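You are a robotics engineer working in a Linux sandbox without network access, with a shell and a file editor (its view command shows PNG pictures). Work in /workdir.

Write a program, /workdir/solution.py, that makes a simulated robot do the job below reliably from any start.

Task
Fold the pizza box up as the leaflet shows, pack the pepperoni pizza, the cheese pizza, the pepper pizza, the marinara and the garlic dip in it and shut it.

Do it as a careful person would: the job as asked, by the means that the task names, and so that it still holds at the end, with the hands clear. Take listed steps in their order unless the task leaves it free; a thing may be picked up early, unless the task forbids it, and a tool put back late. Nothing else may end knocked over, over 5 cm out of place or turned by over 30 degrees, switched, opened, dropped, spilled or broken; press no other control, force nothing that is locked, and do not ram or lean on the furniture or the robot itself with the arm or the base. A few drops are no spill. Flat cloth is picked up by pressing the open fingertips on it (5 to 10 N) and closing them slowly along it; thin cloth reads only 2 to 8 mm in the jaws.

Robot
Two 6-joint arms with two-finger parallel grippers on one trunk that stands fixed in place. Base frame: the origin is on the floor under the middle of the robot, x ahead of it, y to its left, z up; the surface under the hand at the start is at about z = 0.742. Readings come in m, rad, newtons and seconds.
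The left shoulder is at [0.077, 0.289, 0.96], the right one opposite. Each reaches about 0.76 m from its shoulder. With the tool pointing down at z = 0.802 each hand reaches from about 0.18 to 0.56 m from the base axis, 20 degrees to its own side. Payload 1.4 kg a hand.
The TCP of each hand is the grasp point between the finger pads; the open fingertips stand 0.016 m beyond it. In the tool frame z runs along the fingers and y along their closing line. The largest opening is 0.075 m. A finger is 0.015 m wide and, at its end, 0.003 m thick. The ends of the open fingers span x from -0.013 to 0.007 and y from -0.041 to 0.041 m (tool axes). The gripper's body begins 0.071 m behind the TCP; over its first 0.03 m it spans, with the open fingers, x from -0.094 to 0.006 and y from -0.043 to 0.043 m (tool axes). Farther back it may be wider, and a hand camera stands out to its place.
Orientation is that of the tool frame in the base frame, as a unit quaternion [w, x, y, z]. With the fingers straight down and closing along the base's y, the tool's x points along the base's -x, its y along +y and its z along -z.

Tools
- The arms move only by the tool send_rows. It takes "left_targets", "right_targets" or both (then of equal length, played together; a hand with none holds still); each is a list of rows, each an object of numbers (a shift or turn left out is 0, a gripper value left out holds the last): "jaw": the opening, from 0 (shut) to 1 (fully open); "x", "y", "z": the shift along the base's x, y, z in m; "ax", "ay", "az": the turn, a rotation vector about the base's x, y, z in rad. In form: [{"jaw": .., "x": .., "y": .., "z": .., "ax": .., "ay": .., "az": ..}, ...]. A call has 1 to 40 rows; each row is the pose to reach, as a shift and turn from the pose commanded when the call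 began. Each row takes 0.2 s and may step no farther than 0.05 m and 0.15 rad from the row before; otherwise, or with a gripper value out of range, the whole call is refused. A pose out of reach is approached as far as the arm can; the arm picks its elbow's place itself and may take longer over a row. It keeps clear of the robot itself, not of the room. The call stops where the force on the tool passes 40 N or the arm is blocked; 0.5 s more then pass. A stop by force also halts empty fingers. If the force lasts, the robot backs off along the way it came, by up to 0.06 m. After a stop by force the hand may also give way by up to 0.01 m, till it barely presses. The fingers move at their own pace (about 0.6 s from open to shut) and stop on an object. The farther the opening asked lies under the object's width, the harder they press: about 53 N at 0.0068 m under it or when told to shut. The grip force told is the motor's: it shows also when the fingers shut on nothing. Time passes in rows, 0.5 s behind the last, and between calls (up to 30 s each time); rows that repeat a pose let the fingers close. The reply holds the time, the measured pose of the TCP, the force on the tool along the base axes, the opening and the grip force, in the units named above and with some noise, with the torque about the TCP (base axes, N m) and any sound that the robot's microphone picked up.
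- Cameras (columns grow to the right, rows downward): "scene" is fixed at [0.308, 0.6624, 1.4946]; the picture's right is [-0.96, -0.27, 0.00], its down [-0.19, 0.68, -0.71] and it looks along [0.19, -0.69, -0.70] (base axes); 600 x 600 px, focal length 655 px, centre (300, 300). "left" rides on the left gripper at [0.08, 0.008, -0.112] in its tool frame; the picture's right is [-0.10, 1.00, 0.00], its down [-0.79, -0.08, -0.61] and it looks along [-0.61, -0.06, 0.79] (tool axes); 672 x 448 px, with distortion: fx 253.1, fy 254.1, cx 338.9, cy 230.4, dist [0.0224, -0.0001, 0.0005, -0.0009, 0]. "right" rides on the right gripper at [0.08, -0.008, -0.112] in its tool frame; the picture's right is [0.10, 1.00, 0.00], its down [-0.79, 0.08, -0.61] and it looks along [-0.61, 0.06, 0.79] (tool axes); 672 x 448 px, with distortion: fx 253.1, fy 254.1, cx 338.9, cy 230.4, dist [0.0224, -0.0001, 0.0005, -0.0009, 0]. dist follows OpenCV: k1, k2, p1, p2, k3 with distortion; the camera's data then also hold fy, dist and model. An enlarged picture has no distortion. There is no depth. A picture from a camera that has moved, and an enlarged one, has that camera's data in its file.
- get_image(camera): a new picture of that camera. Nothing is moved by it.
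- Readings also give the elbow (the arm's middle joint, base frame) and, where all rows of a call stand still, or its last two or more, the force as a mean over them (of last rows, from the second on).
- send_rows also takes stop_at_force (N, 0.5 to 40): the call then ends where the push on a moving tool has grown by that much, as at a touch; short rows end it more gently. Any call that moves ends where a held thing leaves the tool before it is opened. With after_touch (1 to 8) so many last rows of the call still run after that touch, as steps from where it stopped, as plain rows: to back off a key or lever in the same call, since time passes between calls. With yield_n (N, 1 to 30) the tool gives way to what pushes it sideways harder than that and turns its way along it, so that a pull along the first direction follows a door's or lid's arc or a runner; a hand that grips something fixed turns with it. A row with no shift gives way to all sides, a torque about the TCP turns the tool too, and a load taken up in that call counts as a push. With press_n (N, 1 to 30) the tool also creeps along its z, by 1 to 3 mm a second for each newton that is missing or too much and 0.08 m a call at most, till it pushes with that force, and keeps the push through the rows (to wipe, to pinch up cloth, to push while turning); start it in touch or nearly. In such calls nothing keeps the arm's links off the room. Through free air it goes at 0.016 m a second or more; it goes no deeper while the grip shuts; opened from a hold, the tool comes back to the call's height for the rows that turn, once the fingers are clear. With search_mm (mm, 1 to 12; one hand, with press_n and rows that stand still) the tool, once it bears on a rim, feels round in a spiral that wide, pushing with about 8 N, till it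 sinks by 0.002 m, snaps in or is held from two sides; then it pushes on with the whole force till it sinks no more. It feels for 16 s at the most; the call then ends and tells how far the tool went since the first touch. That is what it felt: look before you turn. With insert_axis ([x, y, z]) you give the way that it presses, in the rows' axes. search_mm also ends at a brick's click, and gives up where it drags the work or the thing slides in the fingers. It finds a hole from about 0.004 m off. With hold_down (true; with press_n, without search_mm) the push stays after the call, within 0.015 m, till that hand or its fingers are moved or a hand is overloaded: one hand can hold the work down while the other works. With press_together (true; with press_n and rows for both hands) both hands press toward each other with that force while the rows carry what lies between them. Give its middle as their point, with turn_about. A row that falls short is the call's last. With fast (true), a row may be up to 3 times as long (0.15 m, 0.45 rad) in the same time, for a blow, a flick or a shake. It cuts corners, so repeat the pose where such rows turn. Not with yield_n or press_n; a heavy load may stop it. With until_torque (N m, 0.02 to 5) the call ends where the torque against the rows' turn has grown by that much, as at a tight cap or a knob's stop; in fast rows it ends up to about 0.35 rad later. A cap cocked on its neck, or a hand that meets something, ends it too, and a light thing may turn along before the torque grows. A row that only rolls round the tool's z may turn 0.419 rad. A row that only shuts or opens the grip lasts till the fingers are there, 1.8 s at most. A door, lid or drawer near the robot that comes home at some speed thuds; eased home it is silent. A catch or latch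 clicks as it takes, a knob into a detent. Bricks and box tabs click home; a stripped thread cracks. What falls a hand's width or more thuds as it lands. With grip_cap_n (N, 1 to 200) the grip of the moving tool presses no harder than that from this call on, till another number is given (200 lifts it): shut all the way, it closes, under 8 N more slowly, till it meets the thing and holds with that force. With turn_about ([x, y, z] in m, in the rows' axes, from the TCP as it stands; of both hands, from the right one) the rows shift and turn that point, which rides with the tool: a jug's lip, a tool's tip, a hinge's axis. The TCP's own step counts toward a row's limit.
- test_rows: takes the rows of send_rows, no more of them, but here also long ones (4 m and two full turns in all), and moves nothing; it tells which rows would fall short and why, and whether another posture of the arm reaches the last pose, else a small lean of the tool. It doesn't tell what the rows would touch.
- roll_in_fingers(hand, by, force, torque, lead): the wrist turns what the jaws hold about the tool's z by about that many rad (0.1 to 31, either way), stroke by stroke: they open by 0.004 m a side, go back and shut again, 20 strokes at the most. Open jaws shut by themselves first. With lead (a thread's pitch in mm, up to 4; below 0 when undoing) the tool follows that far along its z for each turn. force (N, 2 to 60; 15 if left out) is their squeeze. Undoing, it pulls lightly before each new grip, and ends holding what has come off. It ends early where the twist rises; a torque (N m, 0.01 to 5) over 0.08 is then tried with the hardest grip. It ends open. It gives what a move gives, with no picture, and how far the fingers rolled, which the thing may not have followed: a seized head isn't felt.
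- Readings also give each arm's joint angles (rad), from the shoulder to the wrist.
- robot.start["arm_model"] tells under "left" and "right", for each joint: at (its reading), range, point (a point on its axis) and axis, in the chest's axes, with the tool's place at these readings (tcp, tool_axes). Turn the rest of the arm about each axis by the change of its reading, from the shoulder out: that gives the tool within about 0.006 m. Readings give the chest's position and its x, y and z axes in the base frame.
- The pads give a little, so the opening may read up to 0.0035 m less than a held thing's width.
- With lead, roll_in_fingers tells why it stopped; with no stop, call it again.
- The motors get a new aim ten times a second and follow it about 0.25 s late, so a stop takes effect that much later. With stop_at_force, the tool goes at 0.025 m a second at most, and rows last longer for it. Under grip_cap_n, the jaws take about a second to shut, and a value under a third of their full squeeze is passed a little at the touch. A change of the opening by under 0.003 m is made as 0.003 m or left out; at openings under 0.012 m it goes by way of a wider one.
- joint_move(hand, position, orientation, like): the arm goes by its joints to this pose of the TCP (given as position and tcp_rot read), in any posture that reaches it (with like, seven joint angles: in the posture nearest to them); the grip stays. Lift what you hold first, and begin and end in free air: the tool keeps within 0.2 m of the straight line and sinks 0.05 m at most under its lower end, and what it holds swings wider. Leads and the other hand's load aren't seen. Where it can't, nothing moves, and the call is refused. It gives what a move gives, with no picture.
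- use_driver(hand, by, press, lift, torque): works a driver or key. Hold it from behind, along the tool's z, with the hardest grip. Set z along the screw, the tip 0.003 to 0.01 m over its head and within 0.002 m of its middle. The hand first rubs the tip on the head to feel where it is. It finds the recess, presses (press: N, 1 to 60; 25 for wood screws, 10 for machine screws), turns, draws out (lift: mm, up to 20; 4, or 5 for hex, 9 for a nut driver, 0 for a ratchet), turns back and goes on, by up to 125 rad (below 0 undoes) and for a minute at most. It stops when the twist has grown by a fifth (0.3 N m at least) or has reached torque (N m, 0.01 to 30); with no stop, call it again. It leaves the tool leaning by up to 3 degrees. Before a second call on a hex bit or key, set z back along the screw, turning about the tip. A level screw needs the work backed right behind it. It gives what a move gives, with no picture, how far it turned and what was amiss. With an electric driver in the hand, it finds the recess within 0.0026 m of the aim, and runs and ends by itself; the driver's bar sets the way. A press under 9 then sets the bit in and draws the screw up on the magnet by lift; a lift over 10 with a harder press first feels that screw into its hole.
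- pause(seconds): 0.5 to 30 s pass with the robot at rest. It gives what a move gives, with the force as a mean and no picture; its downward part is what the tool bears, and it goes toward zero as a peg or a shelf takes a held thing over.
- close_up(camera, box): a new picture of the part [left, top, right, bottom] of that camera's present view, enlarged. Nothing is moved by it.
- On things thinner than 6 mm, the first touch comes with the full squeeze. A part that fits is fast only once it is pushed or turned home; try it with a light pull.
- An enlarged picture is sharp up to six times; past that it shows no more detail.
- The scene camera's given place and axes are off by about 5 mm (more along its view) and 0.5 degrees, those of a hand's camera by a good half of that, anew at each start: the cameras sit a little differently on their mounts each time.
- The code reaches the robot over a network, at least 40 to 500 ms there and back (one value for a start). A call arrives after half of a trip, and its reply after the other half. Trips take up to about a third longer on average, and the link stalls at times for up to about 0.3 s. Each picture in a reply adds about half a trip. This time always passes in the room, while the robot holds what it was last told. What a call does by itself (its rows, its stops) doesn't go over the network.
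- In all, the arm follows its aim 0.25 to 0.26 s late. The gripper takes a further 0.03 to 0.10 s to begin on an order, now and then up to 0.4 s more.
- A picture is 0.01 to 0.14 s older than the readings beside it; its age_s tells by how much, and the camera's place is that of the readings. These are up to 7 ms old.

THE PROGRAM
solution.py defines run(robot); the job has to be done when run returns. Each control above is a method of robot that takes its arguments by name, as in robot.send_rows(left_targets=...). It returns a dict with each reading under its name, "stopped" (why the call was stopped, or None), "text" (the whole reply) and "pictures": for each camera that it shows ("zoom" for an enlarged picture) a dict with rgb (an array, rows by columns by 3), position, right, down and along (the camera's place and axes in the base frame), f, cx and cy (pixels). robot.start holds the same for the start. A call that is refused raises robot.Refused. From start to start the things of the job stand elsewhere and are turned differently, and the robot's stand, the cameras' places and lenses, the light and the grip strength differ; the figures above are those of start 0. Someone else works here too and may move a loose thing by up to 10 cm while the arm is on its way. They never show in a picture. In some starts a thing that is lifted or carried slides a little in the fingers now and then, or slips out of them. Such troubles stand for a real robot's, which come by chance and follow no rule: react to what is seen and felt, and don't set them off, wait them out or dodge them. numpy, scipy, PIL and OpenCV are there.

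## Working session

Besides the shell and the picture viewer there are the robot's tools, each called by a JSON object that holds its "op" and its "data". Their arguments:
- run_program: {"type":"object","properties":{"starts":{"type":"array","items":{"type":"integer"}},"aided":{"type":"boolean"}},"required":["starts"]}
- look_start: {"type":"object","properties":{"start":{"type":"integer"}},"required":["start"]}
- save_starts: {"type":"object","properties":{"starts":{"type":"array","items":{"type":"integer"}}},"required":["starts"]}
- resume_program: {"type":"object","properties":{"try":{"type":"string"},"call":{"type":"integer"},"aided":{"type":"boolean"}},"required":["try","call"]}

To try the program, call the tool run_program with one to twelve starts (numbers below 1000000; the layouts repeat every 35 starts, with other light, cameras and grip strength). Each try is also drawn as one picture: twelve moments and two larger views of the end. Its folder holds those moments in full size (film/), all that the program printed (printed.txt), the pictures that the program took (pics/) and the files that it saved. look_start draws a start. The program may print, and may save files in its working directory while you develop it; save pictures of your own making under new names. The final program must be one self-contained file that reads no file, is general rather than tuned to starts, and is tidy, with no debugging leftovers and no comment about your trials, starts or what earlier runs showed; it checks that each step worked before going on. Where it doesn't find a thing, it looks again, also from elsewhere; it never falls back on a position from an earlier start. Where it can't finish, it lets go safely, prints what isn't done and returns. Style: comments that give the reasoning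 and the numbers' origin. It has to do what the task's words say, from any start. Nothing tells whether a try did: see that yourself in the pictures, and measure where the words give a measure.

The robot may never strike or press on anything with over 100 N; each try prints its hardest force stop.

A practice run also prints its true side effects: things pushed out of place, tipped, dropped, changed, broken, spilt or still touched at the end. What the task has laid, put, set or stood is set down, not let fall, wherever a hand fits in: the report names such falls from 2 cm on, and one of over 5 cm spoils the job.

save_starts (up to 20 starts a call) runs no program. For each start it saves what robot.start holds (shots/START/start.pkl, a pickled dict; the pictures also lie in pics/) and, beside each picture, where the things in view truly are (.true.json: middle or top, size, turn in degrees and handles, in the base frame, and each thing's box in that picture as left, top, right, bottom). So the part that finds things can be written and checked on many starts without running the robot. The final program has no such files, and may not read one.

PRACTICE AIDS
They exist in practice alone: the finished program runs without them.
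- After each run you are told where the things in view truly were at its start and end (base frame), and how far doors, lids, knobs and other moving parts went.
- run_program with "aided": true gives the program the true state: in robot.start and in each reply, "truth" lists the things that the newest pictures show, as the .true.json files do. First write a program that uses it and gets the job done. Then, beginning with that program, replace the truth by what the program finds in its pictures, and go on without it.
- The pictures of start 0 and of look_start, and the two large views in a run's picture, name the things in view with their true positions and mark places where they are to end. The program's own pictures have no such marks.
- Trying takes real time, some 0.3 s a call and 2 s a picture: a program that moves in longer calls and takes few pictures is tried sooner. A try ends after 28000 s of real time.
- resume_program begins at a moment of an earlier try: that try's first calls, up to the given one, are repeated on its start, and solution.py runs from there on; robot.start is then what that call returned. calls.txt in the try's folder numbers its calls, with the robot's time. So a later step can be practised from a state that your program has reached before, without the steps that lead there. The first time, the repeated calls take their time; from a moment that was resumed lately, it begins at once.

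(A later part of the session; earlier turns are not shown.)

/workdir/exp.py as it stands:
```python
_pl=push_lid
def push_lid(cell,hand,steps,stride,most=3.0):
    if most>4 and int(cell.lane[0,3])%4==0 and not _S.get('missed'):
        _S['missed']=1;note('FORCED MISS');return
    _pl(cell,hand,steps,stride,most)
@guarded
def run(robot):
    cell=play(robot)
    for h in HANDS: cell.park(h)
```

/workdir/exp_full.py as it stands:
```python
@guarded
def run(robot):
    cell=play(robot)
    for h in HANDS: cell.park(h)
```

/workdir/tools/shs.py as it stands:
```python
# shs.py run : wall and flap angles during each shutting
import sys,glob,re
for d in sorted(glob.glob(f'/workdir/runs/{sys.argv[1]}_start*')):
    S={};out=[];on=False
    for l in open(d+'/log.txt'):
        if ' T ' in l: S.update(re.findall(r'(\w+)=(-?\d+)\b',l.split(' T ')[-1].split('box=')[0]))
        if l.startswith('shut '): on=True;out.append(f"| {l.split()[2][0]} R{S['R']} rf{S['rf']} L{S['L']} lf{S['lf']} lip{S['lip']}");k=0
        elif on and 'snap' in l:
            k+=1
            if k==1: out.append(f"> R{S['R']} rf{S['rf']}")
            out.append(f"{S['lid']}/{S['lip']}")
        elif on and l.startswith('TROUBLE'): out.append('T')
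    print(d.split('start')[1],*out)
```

```bash
cd /workdir && cp exp_full.py exp.py; cat src/08_motion.py
```

```text
# ---------------------------------------------------------------------------------------------
# Moving. The joints are springs with friction, so the command has to lead the wanted path by
# the friction's dead band, and a push is made by leading it farther still.
# ---------------------------------------------------------------------------------------------

OPEN = 75.0
DOWN = np.diag([-1.0, 1.0, -1.0])    # fingers down, closing along y, camera toward the robot
DEAD_BAND = np.radians([0.26, 0.62, 0.56, 0.37, 0.3, 0.41])    # lag of each joint in free moves
STIFFNESS = np.array([80.0, 80, 80, 10, 10, 10])               # N m per rad
LONGEST_LEAD = np.radians(21)    # a joint that lags by 30 degrees counts as blocked
OTHER = {"left": "right", "right": "left"}
# Spots of the blank where one hand may pin it to the table while the other one works.
ON_BASE = mirrored([(-25, 35), (5, 30), (20, 35), (30, 35), (28, 18)])
ANYWHERE = mirrored([(-150, 70), (-105, 75), (0, 30), (105, 70), (170, 105), (235, 105)])

# One pose on a path: the tool's true pose, the opening, the fingertips' push (N) and twist (N m),
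# whether the jaws squeeze what holds them that far apart, the crease angles that differ by then,
# and the corners of what is carried, in the tool frame.
NO_PUSH = np.zeros(6)
Step = namedtuple("Step", "tool gap push squeeze folds load", defaults=[NO_PUSH, False, {}, np.zeros((0, 3))])


def fingers_at(frame, point, rotation=np.eye(3), gap=0.0, push=(0, 0, 0), **more):
    """The step that has the middle of the fingertips at a point of a frame, turned from straight down."""
    return Step(frame @ pose(point, rotation @ DOWN) @ pose(-TIP), gap, np.r_[frame[:3, :3] @ push, 0, 0, 0], **more)


def leaning(bearing, lean):
    """The turn that swings the fingertips from straight down toward a bearing."""
    return rz(bearing) @ ry(-lean) @ rz(-bearing)


def drawn_back(step, distance):
    return step._replace(tool=step.tool @ pose((0, 0, -distance)), push=NO_PUSH)


def raised(step, height):
    return step._replace(tool=pose((0, 0, height)) @ step.tool, push=NO_PUSH)


def bearing_on(step, point, force):
    """The step with a push and twist that amount to this force at a point of what is held."""
    return step._replace(push=np.r_[force, np.cross(point - apply(step.tool, TIP), force) / 1000])


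def blend(first, last, share):
    return last._replace(tool=between(first.tool, last.tool, share), gap=first.gap + share * (last.gap - first.gap),
                         push=first.push + share * (last.push - first.push))


def rows_between(first, last, speed):
    """How many rows of 0.2 s it takes; a radian counts as 200 mm and a newton as 2 mm."""
    way = max(np.linalg.norm(last.tool[:3, 3] - first.tool[:3, 3]), abs(last.gap - first.gap) / 2,
              200 * np.linalg.norm(rotvec(last.tool[:3, :3] @ first.tool[:3, :3].T)),
              2 * np.linalg.norm(last.push - first.push))
    return max(1, int(np.ceil(way / min(0.2 * speed, 28))))


def lead_for(chain, joints, push):
    """By how much the joints have to be commanded ahead to push so."""
    tool, points, axes = chain.forward(joints)
    lead = (np.cross(axes, apply(tool, TIP) - points) @ push[:3] / 1000 + axes @ push[3:]) / STIFFNESS
    return lead / max(1, np.abs(lead).max() / LONGEST_LEAD)


class Trouble(Exception):
    """A step of the job didn't work."""


class Arm:
    """Turns paths of the true tool into the rows of one hand."""

    def __init__(self, hand, belief):
        self.hand, self.belief, self.chain = hand, belief, belief.chains[hand]
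        self.step = Step(belief.tool(hand), belief.gap(hand))
        self.take_over()

    def take_over(self):
        """Go on from where the arm is."""
        self.command = read_pose(self.belief.reading, self.hand)
        self.joints = self.belief.joints(self.hand)
        self.heading = np.zeros(6)    # from -1 to 1: the way that each joint last went
        self.step = self.step._replace(tool=self.belief.tool(self.hand), push=NO_PUSH)

    def aimed(self):
        """The present step, with the tool where the newest calibration puts it."""
        return self.step._replace(tool=self.belief.tool_at(self.hand, self.joints), folds={})

    def advance(self, step):
        """The pose to command for the next step."""
        joints = self.belief.joints_for(self.hand, step.tool)
        self.heading = np.clip(self.heading + (joints - self.joints) / np.radians(0.15), -1, 1)
        self.joints, self.step = joints, step
        lead = self.heading * DEAD_BAND + lead_for(self.chain, joints, step.push)
        return self.chain.forward(self.chain.within(joints + lead))[0]

    def error(self):
        """From the joints to where they should be."""
        return self.joints - self.belief.joints(self.hand)

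    def amend(self, share):
        """The robot doesn't tell its command, and changes it where a row falls short: infer it from the error."""
        self.command = self.chain.forward(self.chain.solve(self.command) - share * self.error())[0]

    def lag(self):
        """From the fingertips to where they should be."""
        return apply(self.step.tool, TIP) - apply(self.belief.tool(self.hand), TIP)

    def push_for(self, shift):
        """The push that bends the arm by this much at the fingertips."""
        tool, points, axes = self.chain.forward(self.joints)
        levers = np.cross(axes, apply(tool, TIP) - points)
        return np.linalg.solve(levers.T / STIFFNESS @ levers / 1000 + 0.5 * np.eye(3), shift)

    def rows(self, steps):
        """The rows for these steps, and the commands from before the first to after the last."""
        origin, rows, commands = self.command, [], [self.command]
        for step in steps:
            target = self.advance(step)
            size = max(np.linalg.norm(target[:3, 3] - self.command[:3, 3]) / 49,    # a row's limits
                       np.linalg.norm(rotvec(target[:3, :3] @ self.command[:3, :3].T)) / 0.148)
            self.command = between(self.command, target, 1 / max(size, 1))
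            values = np.r_[(self.command[:3, 3] - origin[:3, 3]) / 1000, rotvec(self.command[:3, :3] @ origin[:3, :3].T),
                           0 if step.squeeze else np.clip(step.gap / OPEN, 0, 1)]
            rows.append(dict(zip(("x", "y", "z", "ax", "ay", "az", "jaw"), values.tolist())))
            commands.append(self.command)
        return rows, commands


class Planner:
    """Rates the paths of one hand by the room that they leave."""

    # The robot refuses to bring a hand nearer to its trunk than this.
    TRUNK = staticmethod(distance_to([(np.eye(4), block((-200, -450, 0), (168, 450, 868)))]
                                     + [(pose((60, y, 0)), block((-85, -85, 0), (85, 85, 1020))) for y in (300, -300)]))

    def __init__(self, cell, hand, touching=(), other_joints=(None,)):
        self.belief, self.hand, self.chain = cell.belief, hand, cell.belief.chains[hand]
        self.other = distance_to([part for joints in other_joints for part in self.belief.arm_solids(OTHER[hand], joints)])
        self.clutter = distance_to(cell.clutter(any(name in FOOD for name in touching)))
        self.things = cell.tall_things() + [(place, solid(FOOD[name].corners)) for name, place in cell.food.items() if name not in touching]
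        self.things += [(self.belief.box, block((-200, -200, 0), (300, 200, 215)))] * cell.lost    # its lid may stand anywhere
        self.apart = np.array([name not in touching for name in PANELS])
        self.boxes, self.postures = {}, {}

    def joints(self, step):
        key = step.tool.tobytes()
        if key not in self.postures:
            self.postures[key] = self.belief.joints_for(self.hand, step.tool)
        return self.postures[key]

    def card(self, folds):
        """The distance to the panels and other things that are not to be touched, and the points of the panels' edges."""
        key = tuple((name, np.asarray(value).tobytes()) for name, value in folds.items())
        if key not in self.boxes:
            solids = itertools.compress(zip(self.belief.panels(folds).values(), PANEL_SOLIDS), self.apart)
            self.boxes[key] = distance_to([*solids, *self.things]), self.belief.edges(folds)[self.apart[EDGE_PANEL]]
        return self.boxes[key]

    def cost(self, step, wanted=5.0):
        """0 where there is room on all sides; it grows with the square of what is lacking."""
        joints = self.joints(step)
        local = hand_points(step.gap)
        points = apply(step.tool, local)
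        _, _, elbow, wrist, motor, _ = self.chain.forward(joints)[1]
        links = np.r_[np.linspace(elbow, wrist, 6), [motor]]
        robot = min(self.TRUNK(points), self.TRUNK(links) - 45, self.other(points) - 15, self.other(links) - 60)
        if np.linalg.norm(step.push) > 8:    # the robot goes by the commanded pose
            commanded = self.chain.forward(joints + lead_for(self.chain, joints, step.push))[0]
            robot = min(robot, max(self.TRUNK(apply(commanded, local)), 0.5))
        to_panels, edges = self.card(step.folds)
        card = min(to_panels(np.r_[points, apply(step.tool, step.load)]), to_panels(links) - 38, distance_to(hand_solids(step.tool, step.gap))(edges))
        table = points[local[:, 2] < -10, 2].min() - self.belief["box"][2]
        shortfalls = (wanted - card, wanted - table, (15 - robot) / 5, 3 * (2 - robot), (wanted - self.clutter(points)) / 4)
        return np.sum(np.maximum(shortfalls, 0) ** 2)

    def rating(self, dislike, make, wanted, gather):
        """Ever sharper lower bounds of a path's cost: the joints' room comes first, as it is quickly told."""
        steps, room, worst = sum(make(), []), np.inf, 0
        for step in (steps[0], *steps[:0:-1]):
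            room = min(room, self.chain.room(self.joints(step)))
            cost = dislike + max(8 - room, 0) ** 2 / 4 if room > 1.5 else np.inf
            yield cost
        for step in steps:
            worst = gather((worst, self.cost(step, wanted)))
            yield cost + worst

    def best(self, options, wanted=5.0, gather=max, limit=np.inf):
        """Of (dislike, function that makes a path's parts), the least sum of dislike and cost, and that function."""
        queue = sorted((dislike, number, make, self.rating(dislike, make, wanted, gather))
                       for number, (dislike, make) in enumerate(options))
        while queue and queue[0][0] < limit:
            bound, number, make, rating = heapq.heappop(queue)
            higher = next((cost for cost in rating if cost > bound), None)
            if higher is None:
                return bound, make
            heapq.heappush(queue, (higher, number, make, rating))
        return np.inf, None


def nearer_hand(point):
    return "left" if point[1] > -40 else "right"


def just(*parts):
    """The function that makes a path of these parts."""
    return lambda: parts


class Cell:
    """The robot with what it knows of the table."""

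    TABLE_GUESS = 742.0    # from the task; the true height is found by the cameras
    TOO_TIGHT = 100.0      # the cost of a path that cuts 5 mm into the card

    def __init__(self, robot):
        self.robot = robot
        self.belief = Belief(robot.start, {hand: Chain(robot.start, hand) for hand in HANDS})
        self.belief.state[self.belief.part["box"][:3]] = 380, 0, self.TABLE_GUESS    # the middle of the arms' reach
        self.arms = {hand: Arm(hand, self.belief) for hand in HANDS}
        self.scene = View("scene", robot.start["pictures"]["scene"])
        self.clicks, self.last_moved, self.lost = 0, None, False
        self.lane = None    # the blank's first pose: the strip of table along it is known to be clear
        self.farthest = None    # the greatest x and y at which food has been seen
        self.loose, self.packed = {}, {}    # where food last lay outside the box, and where it lies in the box's frame

    def clutter(self, among_food):
        """Beside the lane lie other things, none taller than the box's walls."""
        sides = ((165, -5 if among_food else 30), (-655, 50))
        return [(self.lane, block((-300, y, -50), (500, y + 500, height))) for y, height in sides]

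    def tall_things(self):
        """The leaflet may stand right behind the food, leaning back, and other things to the left of it."""
        if self.farthest is None:
            return []
        corner = pose((*self.farthest, self.belief["box"][2]))
        return [(corner @ pose((55, 0, 0), ry(20)), block((0, -150, -20), (300, 400, 350))),
                *((corner, block((-600, left, -20), (100, 500, height))) for left, height in ((55, 38), (145, 75)))]

    @property
    def food(self):
        return {**self.loose, **{name: self.belief.box @ place for name, place in self.packed.items()}}

    def put_food(self, name, place):
        inside = inverse(self.belief.box) @ place
        if np.all(np.abs(inside[:3, 3]) < (HALF_X, HALF_Y, 30)):
            self.packed[name] = inside
        else:
            self.loose[name] = place
            self.packed.pop(name, None)
            self.farthest = place[:2, 3] if self.farthest is None else np.maximum(self.farthest, place[:2, 3] - 4)

    def call(self, control, **arguments):
        reply = self.belief.reading = getattr(self.robot, control)(**arguments)
        self.clicks += " ".join(re.findall(r"heard:.*", reply["text"])).count("click")
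        return reply

    def move(self, hand, steps, speed=120, rest=0, **options):
        """Take a hand through a list of steps at about this speed (mm/s), then rest so many rows."""
        arm, fine, self.last_moved = self.arms[hand], [], hand
        for first, last in zip([arm.aimed(), *steps], steps):
            count = rows_between(first, last, speed)
            fine += [blend(first, last, (row + 1) / count) for row in range(count)]
        fine += fine[-1:] * rest
        if min(arm.chain.room(self.belief.joints_for(hand, step.tool)) for step in fine) < -3:
            raise Trouble(f"a path is out of the {hand} arm's reach")
        while fine:
            rows, commands = arm.rows(fine[:40])
            reply = self.call("send_rows", **{hand + "_targets": rows}, **options)
            done = len(rows)
            barred = re.search(r"row (\d+): the arm would meet.*?short by ([\d.]+) m", reply["text"])
            if reply["stopped"]:
                arm.take_over()
                row = re.search(r"row (\d+)", reply["stopped"])
                # Card that turns between the jaws lets them close, which the robot takes for a loss.
                if not (row and "left the tool" in reply["stopped"]):
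                    raise Trouble(reply["stopped"])
                done = max(1, int(row[1]))
            elif barred:    # the robot keeps clear of itself, and ends the call there
                done = int(barred[1])
                way = np.linalg.norm((commands[done] - commands[done - 1])[:3, 3])
                arm.command = between(commands[done], commands[done - 1], min(1000 * float(barred[2]) / max(way, 1), 1))
            elif f"row {done}:" in reply["text"]:
                arm.amend(1)
            fine = fine[done:]

    def settle(self, hand, steps, speed=60):
        """Go to each of these steps in free air as exactly as the joints' friction allows."""
        arm = self.arms[hand]
        for step in steps:
            self.move(hand, [step], speed, rest=1)
            for _ in range(4):
                askew = rotvec(step.tool[:3, :3] @ self.belief.tool(hand)[:3, :3].T)
                if np.linalg.norm(arm.lag()) < 2.5 and np.linalg.norm(askew) < np.radians(0.7):
                    break
                arm.amend(0.6)
                self.move(hand, [step], rest=1)

    def work(self, hand, steps, stride=6, most=12, **options):
        """Go through steps against an unknown resistance, adding the push that the lag calls for."""
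        arm, extra = self.arms[hand], np.zeros(6)
        for first, last in zip([arm.aimed(), *steps], steps):
            count = int(np.ceil(np.linalg.norm(last.tool[:3, 3] - first.tool[:3, 3]) / stride + 0.1))
            for row in range(count):
                step = blend(first, last, (row + 1) / count)
                for _ in range(3):
                    self.move(hand, [step._replace(push=step.push + extra)], speed=50, **options)
                    extra[:3] += 0.7 * arm.push_for(arm.lag())
                    extra *= most / max(np.linalg.norm(extra), most)
                    if np.linalg.norm(arm.lag()) < 4:
                        break
            show(self,hand,f'work {arm.step.push[:3]}')    # DEV

    def go(self, hand, goal):
        """Take a hand through free air, along its joints, leaning the arm back as far as is needed."""
        arm, belief = self.arms[hand], self.belief
        first, last = (arm.chain.within(joints, 0.03, 27) for joints in (arm.joints, belief.joints_for(hand, goal.tool)))

        def way(lift, spread):
            swerve = np.radians([-spread, -lift, 0, 0, 0, 0])
            corners = [first, first + swerve * (0, 1, 1, 1, 1, 1), (first + last) / 2 + swerve,
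                       last + swerve * (0, 1, 1, 1, 1, 1), last]
            path = [joints for a, b in zip(corners, corners[1:])
                    for joints in np.linspace(a, b, 1 + int(np.ceil(np.linalg.norm((b - a) * (2, 2, 2, 1, 1, 1)) / 0.1)))[1:]]
            return [[goal._replace(tool=belief.tool_at(hand, joints), folds={}) for joints in [first, *path]]]

        options = [(0.1 * (lift + spread), partial(way, lift, spread)) for lift in (0, 6, 12, 20, 30, 42) for spread in (0, 20)]
        _, make = Planner(self, hand).best(options, wanted=15, gather=sum)
        if make is None:
            raise Trouble(f"the {hand} arm finds no way")
        self.move(hand, make()[0][-4:0:-3][::-1] + [goal], rest=1)
        arm.amend(1 if np.abs(arm.error()).max() > np.radians(1) else 0.3)

    def parking(self, hand):
        side = 1 if hand == "left" else -1
        return fingers_at(np.eye(4), (330, side * 380, self.TABLE_GUESS + 170), ry(-15), gap=40)

    def lift_off(self, hand):
        step = self.arms[hand].aimed()
        self.move(hand, [raised(step, 0), raised(step, 65)], speed=70)

    def park(self, hand):
        step, goal = self.arms[hand].aimed(), self.parking(hand)
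        if step.push.any():    # it holds the box for the other hand, which came last and goes first
            self.park(OTHER[hand])
            self.lift_off(hand)
        if np.linalg.norm(step.tool[:3, 3] - goal.tool[:3, 3]) > 40:
            self.go(hand, goal)

    def let_go(self):
        """After trouble, hands that are down at the work ease off, open up, back away and rise over the walls, the holding one last."""
        for hand in sorted(HANDS, key=lambda hand: hand != self.last_moved):
            step = Step(self.belief.tool(hand), min(self.belief.gap(hand) + 25 * self.arms[hand].step.squeeze, OPEN))
            back, table = drawn_back(step, 60), self.belief["box"][2]
            if apply(step.tool, TIP)[2] < table + 120:
                with contextlib.suppress(Trouble):
                    self.move(hand, [step, back], speed=50)
                    self.move(hand, [raised(back, max(table + 80 - apply(back.tool, TIP)[2], 0))], speed=50)

    def hold_path(self, spot, bearing, lean, heading, work):
        """Shut fingers pin this spot of the box to the table, while the other hand takes the steps of its work."""
        step = fingers_at(self.belief.box, spot, rz(bearing) @ ry(-lean) @ rz(heading), push=(0, 0, -20))
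        height = apply(self.belief.box, spot)[2] + CARD / 2 - apply(step.tool, hand_points(0))[:, 2].min()
        step = step._replace(tool=raised(step, height).tool)
        return [raised(step, 65)], [raised(step, 0), step], [step._replace(folds=other.folds) for other in work]

    def choose_hold(self, hand, spots, parts, limit):
        """The cost and the best way to pin the box down, clear of the other hand's path."""
        belief, work = self.belief, [step for part in parts for step in part[::-4]]
        frames = panel_poses(belief.angles)
        level = [name for name, frame in frames.items()
                 if np.abs(apply(frame, [(x, y, 0) for x, y in PANELS[name][3]])[:, 2]).max() < 6]
        spots = [apply(frames[name], (*spot, 0)) for spot in spots for name in level if outside(name, np.array(spot)) < 0]
        options = [(lean / 20, partial(self.hold_path, spot, bearing, lean, heading, work)) for spot, bearing, lean, heading
                   in itertools.product(spots, range(-150, 151, 30), (15, 30, 45, 58), range(-180, 180, 45))]
        planner = Planner(self, hand, level, [belief.joints_for(OTHER[hand], step.tool) for step in work])
        return planner.best(options, 10, limit=limit)

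    def choose(self, options, touching=(), hands=HANDS, held=(), limit=TOO_TIGHT):
        """The cost, hand and path that are best, the other hand being parked or holding the box down.

        The options are in one list for both hands or in a list for each.
        """
        best = np.inf, None, None, None
        for hand in hands:
            parked = self.belief.joints_for(OTHER[hand], self.parking(OTHER[hand]).tool)
            cost, make = Planner(self, hand, touching, [parked]).best(options[hand] if hand in options else options, limit=limit)
            more, hold = self.choose_hold(OTHER[hand], held, make(), limit - cost) if held and make else (0, None)
            if cost + more < limit:
                limit, best = cost + more, (cost + more, hand, make, hold)
        return best

    def reach_for(self, options, touching=(), hands=HANDS, held=()):
        """Go to the start of the best path and look. Gives the hand and the function that makes the path."""
        unmoved = False
        for _ in range(4):
            cost, hand, make, hold = self.choose(options, touching, hands, held)
            if make is None:
                raise Trouble("no arm can get there")
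            note('chose',hand,f'{cost:.1f}',make.func.__name__,brief(make.args[1:]),hold and hold.args[0])    # DEV
            place, other = self.belief["box"][:2], OTHER[hand]
            self.park(hand if hold else other)
            there = not hold or self.arrive(other, hold()[0][0], place, unmoved)
            if hold and there:
                self.move(other, hold()[1], speed=50)
            if there and self.arrive(hand, make()[0][0], place, unmoved):
                return hand, make
            self.belief.box_may_slide(8)
            self.inspect(hand)
            unmoved = np.linalg.norm(self.belief["box"][:2] - place) < 8
        raise Trouble("the box doesn't stay in its place")

    def arrive(self, hand, step, place, lenient):
        """Go to a step near the box, and tell whether the box is still in its place.

        The arm's errors change with its posture, so a box that hasn't moved can seem a centimetre off.
        """
        self.go(hand, step)
        self.belief.box_may_slide(2)
        if not self.belief.see_box(self.picture(hand), 0.6):
            return lenient
        return np.linalg.norm(self.belief["box"][:2] - place) < (16 if lenient else 8)

    def check_pinch(self, hand):
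        if not 1 < self.belief.gap(hand) < 9:
            raise Trouble(f"the {hand} hand has missed the card")

    def wait(self, seconds):
        while seconds > 0:
            self.call("pause", seconds=float(np.clip(seconds, 0.5, 30)))
            seconds -= 30

    def picture(self, camera):
        return View(camera, self.robot.get_image(camera=camera)["pictures"][camera])

    def close_up(self, point, radius):
        """The scene camera's enlarged picture of a ball round a point."""
        scene = self.scene
        local = apply(inverse(scene.stated), point)
        half = min(scene.focal[0] * radius / local[2], scene.size[0] / 2)
        middle = np.clip(scene.project(local), half, scene.size - half)
        box = [int(value) for value in (*(middle - half), *(middle + half))]
        return View("scene", self.robot.close_up(camera="scene", box=box)["pictures"]["zoom"])

    def view_of(self, hand, point, distance, heading):
        """A hand camera's picture of a point, from as steeply above as the arm allows."""
        # The point is to show in the half of the picture that the gripper leaves free.
        camera, sight, options = (80, 0, -112), ry(-24)[:, 2], []
        distances = (distance, distance + 50, distance + 100) if self.lost else (distance,)
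        for twist, bearing, lean, distance in itertools.product(range(-90, 91, 30), range(-180, 180, 45), (5, 18, 32, 48), distances):
            rotation = leaning(bearing, lean) @ rz(twist) @ DOWN
            step = Step(pose(point - rotation @ (distance * sight + camera), rotation), OPEN)
            slant = np.degrees(np.arccos(-rotation[2] @ sight))
            if slant < 58:
                options.append((slant / 9.5 + abs(twist - heading) / 20, just([step])))
        _, make = Planner(self, hand).best(options, wanted=20, limit=300)
        if make is None:
            raise Trouble(f"the {hand} hand finds no place to look from")
        self.go(hand, make()[0][0])
        return self.picture(hand)

    def inspect(self, hand):
        """Look at the box from one place after another, till all its creases are known."""
        belief = self.belief
        for _ in range(2):
            seen = False
            for heading in (90, 0, -60, 40):
                self.park(OTHER[hand])
                points = belief.edges({})
                if seen:
                    points = np.r_[points[carried_edges(*belief.vague())], [belief["box"][:3]]]
                with contextlib.suppress(Trouble):
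                    view = self.view_of(hand, (points.min(0) + points.max(0)) / 2, 290, heading)
                    seen |= belief.see_box(view) or not seen and find_box(belief, view)
                self.lost = not seen
                if seen and not belief.vague():
                    break
                hand = nearer_hand(belief["box"])
            if seen:
                return
            self.park(hand)
            self.lost = not find_box(belief, self.picture("scene"))
        raise Trouble("the box isn't to be found")

    def tip(self, hand, finger=0):
        """Where a fingertip is in the box's frame."""
        tip = TIP + (0, finger * self.belief.gap(hand) / 2, 0)
        return apply(inverse(self.belief.box) @ self.belief.tool(hand), tip)
```

```bash
cd /workdir && python3 tools/shs.py 087 | cut -c1-250; grep -l "FORCED MISS" runs/087_start*/log.txt
```

```text
37 | l R89 rf93 L89 lf92 lip65 > R89 rf93 43/65 61/65 80/106 83/88 83/86
38 | l R90 rf94 L90 lf90 lip65 > R90 rf94 44/65 60/65 80/106 86/85 86/85
40 | l R90 rf93 L89 lf94 lip64 > R90 rf93 42/64 59/64 80/99 84/86 84/86
41 | l R90 rf94 L89 lf91 lip65 > R90 rf94 43/65 60/65 81/98 84/87 84/87
43 | l R90 rf94 L89 lf92 lip65 > R90 rf94 43/65 60/65 85/43 81/105 95/85 95/85
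45 | l R90 rf93 L89 lf90 lip64 > R90 rf93 44/64 61/64 80/101 82/85 82/85
46 | l R89 rf94 L89 lf92 lip64 > R89 rf94 43/64 60/64 80/101 84/87 93/87
49 | l R91 rf93 L89 lf91 lip64 > R91 rf93 44/64 60/64 78/90 85/40 78/88 86/39 82/52 | l R91 rf93 L89 lf90 lip54 > R91 rf92 58/54 62/54 68/54 78/88 85/42 81/92 87/91 87/91
51 | l R90 rf93 L89 lf90 lip64 > R91 rf93 44/64 60/64 81/102 84/86 94/86
70 | l R90 rf94 L91 lf92 lip65 > R91 rf94 43/65 60/65 85/42 80/105 83/86 94/85
71 | l R90 rf94 L89 lf92 lip64 > R90 rf94 43/64 60/64 78/102 80/86 80/86
85
runs/087_start43/log.txt
runs/087_start70/log.txt
```

```bash
cd /workdir && cat src/11_lid.py
```

```text
# ---------------------------------------------------------------------------------------------
# The lid. It takes about 1 N, and so does sliding the box, so the other hand always holds against.
# ---------------------------------------------------------------------------------------------

def lid_step(belief, side, rotation, radius, back, lid, force=0.0, spare=0.0):
    """Shut fingers that reach in from one side and touch the lid's outer face, so far from its crease."""
    folds = {"back": back, "lid": lid}
    panel = belief.panel("lid", folds)
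    frame = pose(apply(panel, (HALF_X + WALL + radius, side * 60, 0)), belief.box[:3, :3])
    step = fingers_at(frame, (0, 0, 0), rotation, folds=folds)
    points = apply(inverse(panel) @ step.tool, hand_points(0))
    depth = points[side * points[:, 1] < HALF_Y, 2].max() + CARD / 2 + spare
    return step._replace(tool=pose(-depth * panel[:3, 2]) @ step.tool, push=np.r_[force * panel[:3, 2], 0, 0, 0])


def raise_path(belief, side, rotation):
    """The finger comes down to the lid's crease as soon as there is room, so that the back wall's crease takes the bend."""
    def step(back, **more):
        return lid_step(belief, side, rotation, np.clip(62 / sin(max(back, 5)) - WALL, 0, 125), back, belief["lid"], **more)

    under, free = step(belief["back"], spare=12), step(50, spare=12)
    up = [step(back, force=2) for back in spaced(belief["back"], 90)]
    return [drawn_back(under, 55), under], up, [step(75), step(60), free, drawn_back(free, 55)]


def raise_lid(cell):
    belief = cell.belief
    # On the right, the hand's camera would hang low among other things.
    options = {hand: [(abs(lean - 55) / 5 + abs(ahead) / 10 + 50 * (side < 0), partial(raise_path, belief, side, leaning(side * (ahead - 90), lean)))
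                      for lean, ahead in itertools.product((45, 55, 62), (0, 15, 28, -20))]
               for hand, side in zip(HANDS, (1, -1))}
    hand, make = approach(cell, 320, 50, options, ("back", "lid", "left flap", "right flap"), held=ON_BASE)
    near, up, leave = make()
    cell.move(hand, near, speed=60)
    cell.work(hand, up, stride=12, most=8)
    cell.wait(SETTING)
    snap(cell,r=250)    # DEV
    cell.move(hand, leave, speed=70)
    belief.box_may_slide(4)
    belief.assume("back", 48, 10)
    belief.loosen("lid", 3)
    cell.inspect(hand)


def side_hold_path(belief, side, ahead, lean):
    """The slanted edges of the shut fingers lie across the top of a side wall, and draw it outward to let the lid's flap in."""
    point = apply(belief.box, (-51, side * HALF_Y, WALL))
    rotation = belief.box[:3, :3] @ rz(side * (ahead - 90)) @ ry(-lean) @ rz(180) @ DOWN
    step = Step(pose(point, rotation) @ pose((16, 0, -4)), 0)
    return [raised(step, 50), raised(step, 5)], [bearing_on(step, point, belief.box[:3, :3] @ (0, 1.2 * side, -15))]


def backstop_path(belief, side, lean, heading, aside):
    """Shut fingers stand on the table and back the lid's crease, about in line with the finger that tucks the lip in."""
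    rotation = rx(side * lean) @ rz(side * heading)
    points = (SHUT_FINGERS - TIP) @ (rotation @ DOWN).T
    lowest = points[:, 2].min()
    x, y, _ = min(points[points[:, 2] < lowest + WALL + CARD], key=lambda point: point[0] - point[2] / 20)
    step = fingers_at(belief.box, (HALF_X + 5 - x, side * (58 - aside) - y, -CARD / 2 - lowest), rotation, folds={"back": 93, "lid": 52})
    away = step._replace(tool=pose(12 * belief.box[:3, 0]) @ step.tool)
    return [raised(away, 75), raised(away, 10), raised(step, 5)], [bearing_on(step, apply(step.tool, TIP), (0, 0, -20))]


def astride_step(belief, side, lean, back, lid, radius, gap=OPEN - 1, roll=0.0, spare=0.0, force=0.0, tuck=0.0):
    """Open jaws that reach in from one side, with the rear finger on the lid's outer face so far from its crease.

    While the lid leans back, the hand is twisted along with it. A roll lowers the front finger.
    """
    folds = {"back": back, "lid": lid}
    panel, twist = belief.panel("lid", folds), max(90 - back - lid, 0)
    rotation = belief.box[:3, :3] @ ry(-roll) @ rz(-side * 90) @ ry(-lean - (53 - lean) * twist / 50) @ rz(side * twist) @ DOWN
    tool = pose(apply(panel, (HALF_X + WALL + radius, side * 58, 0)), rotation) @ pose(-TIP - (0, side * gap / 2, 0))
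    x, y, z = apply(inverse(panel) @ tool, (FINGER_POINTS + (0, gap / 2, 0)) * (1, side, 1)).T
    depth = z[(side * y < HALF_Y) & (x < HALF_X + WALL + LID + 2)].max() + CARD / 2 + spare
    depth += twist / 8    # the corner of a leaning lid meets the pad first
    return Step(pose(-depth * panel[:3, 2]) @ tool, gap, np.r_[force * panel[:3, 2] + tuck * belief.box[:3, 0], 0, 0, 0], folds=folds)


def shut_path(belief, side, lean, back, lid, lip):
    """The rear fingertip swings the lid over. The front one passes round the lip's edge, and then tucks the lip in."""
    step = partial(astride_step, belief, side, lean)

    def on_lip(lid, lip, slack=0.0, **more):
        """The fingertips, 60 mm apart, close a triangle with the lid and 22 mm of the lip."""
        drop = math.degrees(math.asin(22 * sin(lip) / 60))
        return step(87, lid, LID + 22 * cos(lip) - 60 * cos(drop), 60 + slack, lid - 93 + drop, **more)

    behind, at_rest = step(back, lid, 100, spare=10), step(max(back, 47), max(lid, 20), 105, spare=12)
    swing = [step(*angles, radius, force=1) for *angles, radius in ((back, lid, 100), (70, lid + 5, 112), (88, 25, 118), (88, 50, 118))
             if sum(angles) >= back + lid]
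    # The lip has to pass the inner wall while the lid is still 20 degrees open. It is let go
    # before the hand rolls back, or it would cling to the pad and lift the lid again.
    tuck = [on_lip(66, lip, force=1), on_lip(68, 108, spare=2, force=1, tuck=3), on_lip(81, 108, spare=2, force=1, tuck=3)]
    press = [on_lip(81, 108, 9, force=1.5), step(87, 84, 82, roll=-2, force=2), step(87, 95, 90, roll=-9, force=2.5)]
    # A lid that sticks is let back to where it rests. Drawn off any sooner, the jaws would drag the box along.
    retreat = [step(88, 38, 118), step(70, max(lid, 28), 112), at_rest, drawn_back(at_rest, 65)]
    return [drawn_back(behind, 65), behind], swing, [step(87, 66, 118, roll=-5, force=1)], tuck, press, retreat


def plan_shutting(cell, limit=Cell.TOO_TIGHT):
    """The cost, the hand that pushes, and what makes its path and the other hand's two."""
    belief, plans = cell.belief, [(np.inf, None, None, None, None)]
    angles = belief["back"], belief["lid"], np.clip(belief["lip"], 50, 67)
    for hand, side in zip(HANDS, (1, -1)):
        def beside(steps, touching, options):
            planner = Planner(cell, OTHER[hand], touching, [belief.joints_for(hand, step.tool) for step in steps])
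            return planner.best(options, limit=limit)

        options = [(abs(lean - 49) / 5, partial(shut_path, belief, side, lean, *angles)) for lean in (39, 44, 49)]
        cost, _, push, _ = cell.choose(options, ("lid", "lip", hand + " flap"), [hand], limit=limit)
        if push:
            _, swing, lower, tuck, press, _ = push()
            more, hold = beside(swing, [OTHER[hand]], [(ahead / 15 + (40 - lean) / 4, partial(side_hold_path, belief, -side, ahead, lean))
                                                       for ahead, lean in itertools.product((0, 15, 30), (33, 40))])
            most, stop = beside(lower + tuck + press, (),
                                [(lean / 15 + (aside / 12) ** 2, partial(backstop_path, belief, side, lean, heading, aside))
                                 for lean, heading, aside in itertools.product((5, 12, 20, 30), range(-90, 91, 15), (22, 33, 44))])
            plans.append((cost + more + most, hand, push, hold, stop))
    return min(plans, key=lambda plan: plan[0])


def push_lid(cell, hand, steps, stride, most=3.0):
    """Too gently to dent food that a flap might come down on. Card that rubs on card is given time."""
    cell.work(hand, steps, stride, most, grip_cap_n=20)
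    for _ in range(3):
        snap(cell,cam=hand)    # DEV
        if cell.arms[hand].lag() @ unit(steps[-1].push[:3]) < 12:
            return
        cell.wait(SETTING)
        show(cell,hand,'waited')    # DEV
    raise Trouble("the lid is stuck")


def swing_over(cell, hand, push, hold, stop):
    """Swing the lid till its side flaps are in, and bring the holding hand round behind the box."""
    belief, other, place = cell.belief, OTHER[hand], cell.belief["box"][:2]
    (over, on), (near, swing, lower, _, _, retreat) = hold(), push()
    cell.move(other, over + on, speed=50, rest=2)
    cell.go(hand, near[0])
    cell.settle(hand, near[:1])
    cell.move(hand, near, speed=60, rest=1)
    cell.arms[hand].amend(0.7)
    try:
        push_lid(cell, hand, swing, 30)
        cell.move(other, [over[1], drawn_back(over[1], 80)], speed=50)
        push_lid(cell, hand, lower, 15)
        for name, angle in lower[-1].folds.items():
            belief.assume(name, angle, 2)
        belief.box_may_slide(4)
        belief.see_box(cell.picture(hand), 0.6)
        cell.arrive(other, stop()[0][0], place, True)
        if np.linalg.norm(belief["box"][:2] - place) > 18:
            cell.park(other)
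            raise Trouble("the box has slid away")
    except Trouble:
        cell.move(hand, retreat, speed=40)
        raise


def slides_home(cell, hand):
    """Whether the pressed lid comes down within two minutes; its flaps slide slowly."""
    for _ in range(4):
        cell.wait(SETTING)
        show(cell,hand,'pressed')    # DEV
        if cell.arms[hand].lag()[2] > -4:
            return True
    return False


def tuck_in(cell, hand, push, stop):
    mark(cell,'swung')    # DEV
    other = OTHER[hand]
    (behind, down), (_, _, lower, tuck, press, _) = stop(), push()
    cell.settle(other, behind[:1])
    cell.move(other, behind + down, speed=50, rest=2)
    show(cell,other,'stop')    # DEV
    try:
        for ease in ([], [raised(press[1], 0), raised(lower[0], 0)]):    # the lip may have come down on top of the wall
            if ease:
                cell.move(hand, ease, speed=30)
                show(cell,hand,'eased')    # DEV
            push_lid(cell, hand, tuck, 10, 4.5)
            push_lid(cell, hand, press, 10)
            if slides_home(cell, hand):
                break
        cell.wait(SETTING)
    finally:
        cell.move(other, behind[::-1], speed=50)
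        above = raised(press[-1]._replace(tool=cell.belief.tool(hand)), 12)
        cell.move(hand, [above], speed=10)
        snap(cell,cam=hand)    # DEV
        cell.move(hand, [drawn_back(above, 90)], speed=60)


def press_path(belief, rotation):
    step = fingers_at(belief.box, (-40, 0, WALL), rotation, push=(0, 0, -4))
    return [raised(step, 110), raised(step, 55)], [raised(step, 0), step]


def press_lid(cell):
    """For a lid that has its flaps in but stands ajar."""
    options = [(abs(lean) / 10, partial(press_path, cell.belief, ry(-lean))) for lean in (0, -10, 15, 30)]
    hand, make = cell.reach_for(options, ("lid", "lip"))
    near, down = make()
    cell.move(hand, near + down, speed=30)
    cell.wait(2 * SETTING)
    cell.move(hand, (near + down)[::-1], speed=15)
    return hand


def see_lid(cell, hand):
    """From above, the open tray has the outline of a shut box. It is told by the food that shows."""
    belief = cell.belief

    def assume(angles, spread):
        for name, angle in zip(("back", "lid", "lip"), angles):
            belief.assume(name, angle, spread)

    sprung_open, shut = (52, 38, 62), (87, 92, 86)
    assume(sprung_open, 15)
    belief.box_may_slide(6)
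    cell.lost = True
    cell.park(OTHER[hand])
    view = cell.view_of(hand, apply(belief.box, (-30, 0, WALL)), 290, 0)
    keep(cell,view)    # DEV
    if len(find_food(belief, view, cell.food, belief["box"], 130)) < 2:    # one might be the print on the lid
        assume(shut, 3)
        if belief.see_box(view, 0.6) or find_box(belief, view):
            cell.lost = False
            return
        assume(sprung_open, 15)
    cell.inspect(hand)


def shut_lid(cell, attempt):
    belief = cell.belief
    if belief["back"] + belief["lid"] > 163 and belief["lip"] > 78:
        see_lid(cell, press_lid(cell))
        return
    places = [in_lane(cell, x, yaw) for x in (350, 325, 375) for yaw in (20, 10, 0, 30, -20)]
    make_room(cell, places, partial(plan_shutting, cell), 60)
    cost, hand, push, hold, stop = plan_shutting(cell)
    note('shut',cost,hand,[brief(m.args[1:]) for m in (push,hold,stop) if m])    # DEV
    if cost > cell.TOO_TIGHT:
        raise Trouble("the arms have no room to shut the lid")
    cell.park(hand)
    if not cell.arrive(OTHER[hand], hold()[0][0], belief["box"][:2], True):
        raise Trouble("the box has moved")
    try:
        swing_over(cell, hand, push, hold, stop)
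        tuck_in(cell, hand, push, stop)
    except Trouble:
        cell.let_go()
        raise
    finally:
        see_lid(cell, hand)
```

```bash
cd /workdir && W=210 tools/lg 087_start49 16 17 | head -130; ls runs/087_start49 | head -50 | tr '\n' ' '
```

```text
chose left 2.2 slide_path (left (35 50 -30 0 23 0) (350 -152 746)) None
 look 702_left q=0.86/0.86back,lid E top=82(90) inner=97(90) 
#708 work [-0.6 0.1 -0.4] l tip [-24.6 76. 31.9] err [3.2 -0.6 2.3] rot [0.3 -0.7 -0.2] F [0.8 0.4 -0.4] gap 2.0/59.4 T back=40 L=89 box=(353 -152 749 y20 t0)
 look 711_left q=0.91 E dbox=[1.9 -0.6 -2.6 -0. ] 
shut 21.03 left ['(1 49 39 1 67)', '(-1 0 33)', '(1 12 15 44)']
 look 714_right q=0.88 E top=82(90) inner=97(90) dbox=[-1.4 -2.1 -2.5 -0.4] 
#722 work [-0.6 0.7 1.5] l tip [178.8 39.4 104.1] err [-1.5 -1.7 1.1] rot [-0.4 0.4 -0.2] F [2.4 -0.1 -1.2] gap 74.0/0.0 
#726 work [-0.7 0.4 1.1] l tip [91.8 52.3 158.6] err [-0.3 0. -1.5] rot [-0.2 0.7 0.2] F [1.8 -0.6 0. ] gap 74.2/0.2 T lid=4 rbe=89 top=89
#732 work [-2.3 0.4 1.8] l tip [-0.9 60.2 157. ] err [1.1 2.2 -2.3] rot [0.2 -0.3 0.5] F [1.2 -0.3 -0.3] gap 74.2/0.4 T lid=17 box=(348 -150 749 y23 t0)
#736 work [-1.2 -0.7 -0.3] l tip [-46.3 55.6 133.8] err [-2.9 -2.4 1.9] rot [-0.8 0.2 -0.3] F [-0.3 0.9 2. ] gap 74.2/0.5 T lid=44
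 snap 737 
#743 work [-0.8 0. -0.4] l tip [-59. 59.9 108.4] err [1.5 1.9 -2.6] rot [0.3 -0.2 0.2] F [1.1 1.1 1. ] gap 74.2/0.2 T lid=60 box=(347 -150 749 y23 t0)
 snap 744 
 look 745_left q=0.88 E top=82(89) inner=97(90) 
 look 747_right q=0.97 E top=82(89) inner=97(90) lbe=85(90) T back=90 lbe=90 rbe=90
MARK swung call 748 t 2479.40
#750 stop r tip [94.7 8.7 -0.9] err [3.2 -1.9 -0.1] rot [-0.3 -0.4 0.3] F [0.6 1.3 21.4] gap 0.0/44.6 T lf=90
#753 work [-0.3 -0.8 -0.9] l tip [-36.9 58.5 100.8] err [-2.9 0.5 -1. ] rot [-0.6 0.4 -0.6] F [0.3 0.6 1.3] gap 59.2/0.2 T lid=63 lip=65
#755 work [2.5 0.9 -0.3] l tip [-20.7 58.1 93.2] err [0.3 0.1 0.5] rot [-0.4 0. 0.3] F [-1.9 -0.3 1.8] gap 59.4/1.3 T back=85 lbe=89 lid=71 lip=87 rbe=89 box=(350 -149 749 y22 t0)
#760 work [2.8 0.4 -2.1] l tip [-27.6 54.5 73.7] err [0.6 -3.5 4.6] rot [-1.5 -0.1 0. ] F [-2.8 0.7 3.8] gap 59.4/1.5 T back=86 lid=78 lip=90 box=(351 -149 749 y22 t0)
 snap 761 
#764 work [-0.1 -0.4 -2.7] l tip [-33.1 54.3 71.6] err [-0. -3.7 5.1] rot [-1.3 -0.1 -0.2] F [-0.7 0.6 4.1] gap 69.5/0.7 T lip=80
#767 work [0.3 -2.1 -4.2] l tip [-39.2 62.7 65.5] err [-1.2 4.7 -3.6] rot [1. -0. -0.] F [-0.2 0.3 2. ] gap 72.5/0.1 T back=90 lbe=90 lid=83 lip=56 rbe=90
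#773 work [-1.5 0.4 -4. ] l tip [-46.8 51.2 64.7] err [0.8 -6.8 6.7] rot [-2.1 -0.6 -0.8] F [0.2 0.4 5.1] gap 72.5/0.0 T lid=85 lip=40
 snap 774 
#775 pressed l tip [-46.6 51.7 64.3] err [1. -6.3 6.2] rot [-1.9 -0.5 -0.7] F [0.2 -0.4 5.6] gap 72.5/0.0 T lid=86 lip=37
#776 pressed l tip [-46.7 51.7 64.3] err [0.9 -6.3 6.2] rot [-1.9 -0.5 -0.7] F [-0.2 0.6 5.1] gap 72.5/0.1 
#777 pressed l tip [-46.7 51.7 64.2] err [0.9 -6.3 6.1] rot [-1.9 -0.5 -0.7] F [0.8 -0.7 5.9] gap 72.5/0.1 
#778 pressed l tip [-46.7 51.7 64.2] err [0.9 -6.3 6.1] rot [-1.9 -0.5 -0.7] F [0.4 0.2 6.1] gap 72.5/0.1 
#779 eased l tip [-58.8 56.3 109. ] err [1.7 -1.7 -2. ] rot [-0.3 0.1 -0.1] F [0.3 -1.1 -0.2] gap 72.5/0.1 T back=86 lbe=89 lid=70 lip=52 rbe=89
#783 work [-0.6 0.1 -0.1] l tip [-34. 60.1 99.8] err [-0.1 2.1 -2. ] rot [0.1 0.3 -0.2] F [-0.9 1. 0. ] gap 59.6/0.1 
#785 work [2.2 1. 0.1] l tip [-21.6 59.3 94.4] err [-0.5 1.3 1.6] rot [-0. 0.3 -0. ] F [-2.2 -0.7 1.2] gap 59.8/1.6 T lip=83
#790 work [3.1 -0.2 -2.4] l tip [-28.2 52.8 74.8] err [0. -5.2 5.7] rot [-1.7 0.2 -0.2] F [-3.7 0.6 5.1] gap 59.9/1.8 T lid=78 lip=88 box=(351 -150 749 y22 t0)
 snap 791 
#794 work [-0.1 -0.2 -2.7] l tip [-33.4 53.8 71.6] err [-0.3 -4.2 5.1] rot [-1.7 -0.1 -0.3] F [0. 0.3 3.5] gap 68.9/0.9 T lip=79 box=(351 -149 749 y22 t0)
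#797 work [0.1 -1.6 -3.8] l tip [-37.9 62.9 65.4] err [0.1 4.9 -3.7] rot [1.3 -0. 0.3] F [0. 1. 2.] gap 72.0/0.4 T back=90 lbe=90 lid=83 lip=56 rbe=90
#803 work [-1.3 0.3 -4.1] l tip [-46.4 51.2 64.6] err [1.2 -6.8 6.5] rot [-2. -0.7 -0.4] F [-0.1 0.5 6.1] gap 72.0/0.1 T lid=85 lip=39
 snap 804 T lid=86
#805 pressed l tip [-46. 51.6 64.2] err [1.6 -6.4 6.1] rot [-1.8 -0.7 -0.4] F [0.5 1.1 5.7] gap 72.0/0.0 T lip=37
#806 pressed l tip [-46. 51.6 64.2] err [1.6 -6.4 6.1] rot [-1.8 -0.7 -0.4] F [-0.6 -0.1 5.9] gap 72.0/0.1 
#807 pressed l tip [-46. 51.6 64.2] err [1.6 -6.4 6.1] rot [-1.8 -0.7 -0.4] F [0.2 0.3 5.4] gap 72.0/0.1 
#808 pressed l tip [-46. 51.6 64.2] err [1.6 -6.4 6.1] rot [-1.8 -0.7 -0.4] F [0.3 1.5 6.2] gap 72.0/0.1 
 snap 812 T back=88 lid=82 lip=52
 look 818_left q=0.95 E top=82(89) lip=59(54) dbox=[1.4 -3. -3.2 0.2] T lid=52 lip=54
JOB shut the lid #0 -> 102
shut 22.42 left ['(1 49 51 52 59)', '(-1 0 33)', '(1 12 15 44)']
 look 821_right q=0.82 E top=82(89) inner=97(90) lip=59(54) dbox=[-1.4 -3.5 -3.1 -0.1] T rbe=88
#828 work [-0.5 0.7 0.9] l tip [48.2 58.6 133.4] err [-3.5 0.6 -3.1] rot [0.3 0.4 -0.2] F [0.6 -0.7 -0.6] gap 74.3/0.1 T lbe=89
#833 work [-0.9 0.2 0.1] l tip [-5.2 59.4 139.3] err [1.9 1.4 0.5] rot [0.4 -0.3 0.3] F [1.9 -0.2 -0.3] gap 74.3/1.0 T lid=58
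#835 work [-0.8 0.3 0.4] l tip [-4.3 57.2 158.7] err [-2.3 -0.8 -0.6] rot [0.1 0.6 -0.6] F [-0.5 0.2 -0.1] gap 74.3/0.4 
#841 work [-2.8 -1.7 -2.2] l tip [-21.1 52.5 146.2] err [22.3 -5.5 14.4] rot [-1.9 -4.1 3.4] F [2.8 5.2 7.3] gap 74.9/2.6 T lf=89 rf=92 box=(350 -149 749 y23 t0)
 snap 842 
#843 waited l tip [-58.9 58.2 129. ] err [-15.5 0.2 -2.8] rot [0.7 1.8 -2.2] F [0.9 -0.5 1.3] gap 74.3/0.1 T lf=90 lid=62
 snap 844 
#851 work [0.4 0.7 -0.1] l tip [-57.1 56.8 110.9] err [3.4 -1.2 -0.1] rot [-0.5 -1.1 0.6] F [0.9 -0.1 0.9] gap 74.3/0.0 T L=90 lid=68
 snap 852 
 look 853_left q=0.84 E top=82(89) inner=97(90) lip=58(54) 
 look 855_right q=0.96 E top=82(89) inner=97(90) lip=58(54) T back=84 rbe=89
MARK swung call 856 t 2927.10
#858 stop r tip [93.8 10.2 -0.6] err [2.3 -0.4 0.2] rot [-0.4 -0.4 0.2] F [0.4 0.6 19.6] gap 0.0/44.8 
#861 work [-0.7 -0.3 -0.7] l tip [-38.2 58.9 102.6] err [-2.5 0.9 -0.9] rot [-0. 0. -0.4] F [-0.1 0.6 0.2] gap 59.8/0.1 T lid=70
#863 work [2.4 0.4 -1. ] l tip [-21. 58.8 93.9] err [0. 0.8 1.1] rot [-0.2 0. 0.1] F [-2.4 -0.6 1.9] gap 59.9/0.9 T lip=87 box=(354 -149 749 y22 t0)
#868 work [3.9 -1.4 -4.1] l tip [-28.9 53.8 74.2] err [-0.7 -4.2 5.1] rot [-1.3 -0.2 -0.4] F [-3.5 0. 4.6] gap 60.1/1.4 T back=86 lid=78 lip=88 box=(355 -149 749 y22 t0)
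 snap 869 
#872 work [-0. -0.1 -2.5] l tip [-34.3 53.9 71.3] err [-1.2 -4.1 4.8] rot [-1.5 -0.3 -0.4] F [0.8 1.2 3.2] gap 69.5/0.9 T lip=79
#875 work [0.2 -1.6 -3.8] l tip [-37.6 61.7 65.3] err [0.4 3.7 -3.8] rot [1.2 -0.1 0.2] F [0. 1.1 1.6] gap 72.4/0.1 T back=90 lbe=90 lid=83 lip=56 rbe=90
#881 work [-1.1 0.2 -4.4] l tip [-45.5 51.8 65.3] err [2.1 -6.2 7.2] rot [-1.6 -1. -0.3] F [0.4 0.1 4.9] gap 72.4/0.1 T lid=85 lip=42
 snap 882 
#883 pressed l tip [-45.6 52.4 65. ] err [2. -5.6 6.9] rot [-1.5 -1. -0.3] F [-0.7 -0.5 4.4] gap 72.4/0.0 T lip=41
#884 pressed l tip [-45.7 52.5 65. ] err [1.9 -5.5 6.9] rot [-1.5 -1. -0.3] F [1.1 0. 5.3] gap 72.4/0.0 
#885 pressed l tip [-45.7 52.5 65. ] err [1.9 -5.5 6.9] rot [-1.5 -1. -0.3] F [0.4 0.9 4.3] gap 72.4/0.1 T lip=40
#886 pressed l tip [-45.7 52.6 64.9] err [1.9 -5.4 6.8] rot [-1.5 -1.1 -0.3] F [0.4 -0.3 5.6] gap 72.4/0.0 
#887 eased l tip [-57.8 55.4 113.4] err [2.6 -2.6 2.4] rot [-0.6 -0.4 -0. ] F [0.4 0.4 -0.5] gap 72.4/0.0 T back=86 lid=67 lip=52 rbe=89
#894 work [-0.5 0.3 -0.3] l tip [-36.7 58.2 102.6] err [-1. 0.2 -0.9] rot [0.1 -0.1 -0.2] F [1. 0.4 0. ] gap 60.5/0.1 T lid=70
#896 work [2.5 1. -0.7] l tip [-20.7 58.3 95.3] err [0.3 0.3 2.5] rot [-0.4 -0.3 0.1] F [-2.4 0.3 2.4] gap 60.7/1.3 T lid=68 lip=87
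#899 work [3.1 -0.2 -2.2] l tip [-27. 58.5 68.5] err [1.3 0.5 -0.6] rot [0.1 -0.5 -0.1] F [-0.4 -0.4 2.1] gap 60.7/1.3 T lbe=89 lid=81 lip=92
 snap 900 
#901 work [-0.3 -0.1 -1.5] l tip [-31.6 59.4 65.7] err [1.5 1.4 -0.8] rot [0.2 -0.4 0.4] F [0.7 -1.4 2.2] gap 68.8/0.3 T lid=82
#902 work [-0.3 -0.4 -2. ] l tip [-38.7 59. 66.4] err [-0.7 1. -2.7] rot [0.2 -0.4 -0.3] F [-0.2 0.5 2.3] gap 72.7/0.2 T back=87 lid=86 lip=91
#906 work [-0.7 -0.5 -4.4] l tip [-45.4 48.5 67.3] err [2.2 -9.5 9.3] rot [-2.3 -1.3 -0.1] F [0.7 0.7 5.3] gap 72.7/0.0 T lid=87 rbe=90
 snap 907 
#908 pressed l tip [-45.3 48.6 67.2] err [2.4 -9.4 9.2] rot [-2.3 -1.2 -0. ] F [0.2 1.2 5.2] gap 72.7/0.0 
#909 pressed l tip [-45.3 48.6 67.2] err [2.4 -9.4 9.2] rot [-2.3 -1.2 -0. ] F [1.1 0.9 5. ] gap 72.7/0.1 
#910 pressed l tip [-45.3 48.6 67.2] err [2.4 -9.4 9.2] rot [-2.3 -1.2 -0. ] F [0. 0.1 5.8] gap 72.7/0.1 
#911 pressed l tip [-45.3 48.6 67.2] err [2.4 -9.4 9.2] rot [-2.3 -1.2 -0. ] F [0.4 0.3 5.4] gap 72.7/0.1 
 snap 915 
 look 919_left q=0.92 E top=82(89) inner=97(90) lip=86(91) 
JOB shut the lid #1 -> 175
chose right 0.0 press_path ((0 0 100)) None
 look 922_right q=0.89 E top=82(89) inner=97(90) lip=86(91) 
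 look 929_right q=0.87 E top=82(87) inner=97(92) lid=92(87) lip=86(91) dbox=[1.4 -5.3 -3.2 -1. ] T inner=92 top=87
JOB shut the lid #2 -> 180
calls.txt film film.png fit_000_scene.jpg fit_003_left.jpg fit_005_left.jpg fit_007_left.jpg fit_009_left.jpg fit_012_right.jpg fit_014_right.jpg fit_016_right.jpg fit_018_right.jpg fit_021_left.jpg fit_023_left.jpg fit_025_left.jpg fit_029_right.jpg fit_038_right.jpg fit_040_right.jpg fit_042_right.jpg fit_050_right.jpg fit_052_right.jpg fit_054_right.jpg fit_067_right.jpg fit_070_right.jpg fit_080_right.jpg fit_082_right.jpg fit_084_right.jpg fit_092_right.jpg fit_094_right.jpg fit_096_right.jpg fit_105_right.jpg fit_109_left.jpg fit_112_right.jpg fit_124_right.jpg fit_128_left.jpg fit_131_right.jpg fit_143_right.jpg fit_146_left.jpg fit_149_right.jpg fit_164_right.jpg fit_168_left.jpg fit_171_right.jpg fit_183_right.jpg fit_186_left.jpg fit_189_right.jpg fit_201_right.jpg fit_204_right.jpg fit_207_left.jpg fit_219_left.jpg fit_223_right.jpg 
```

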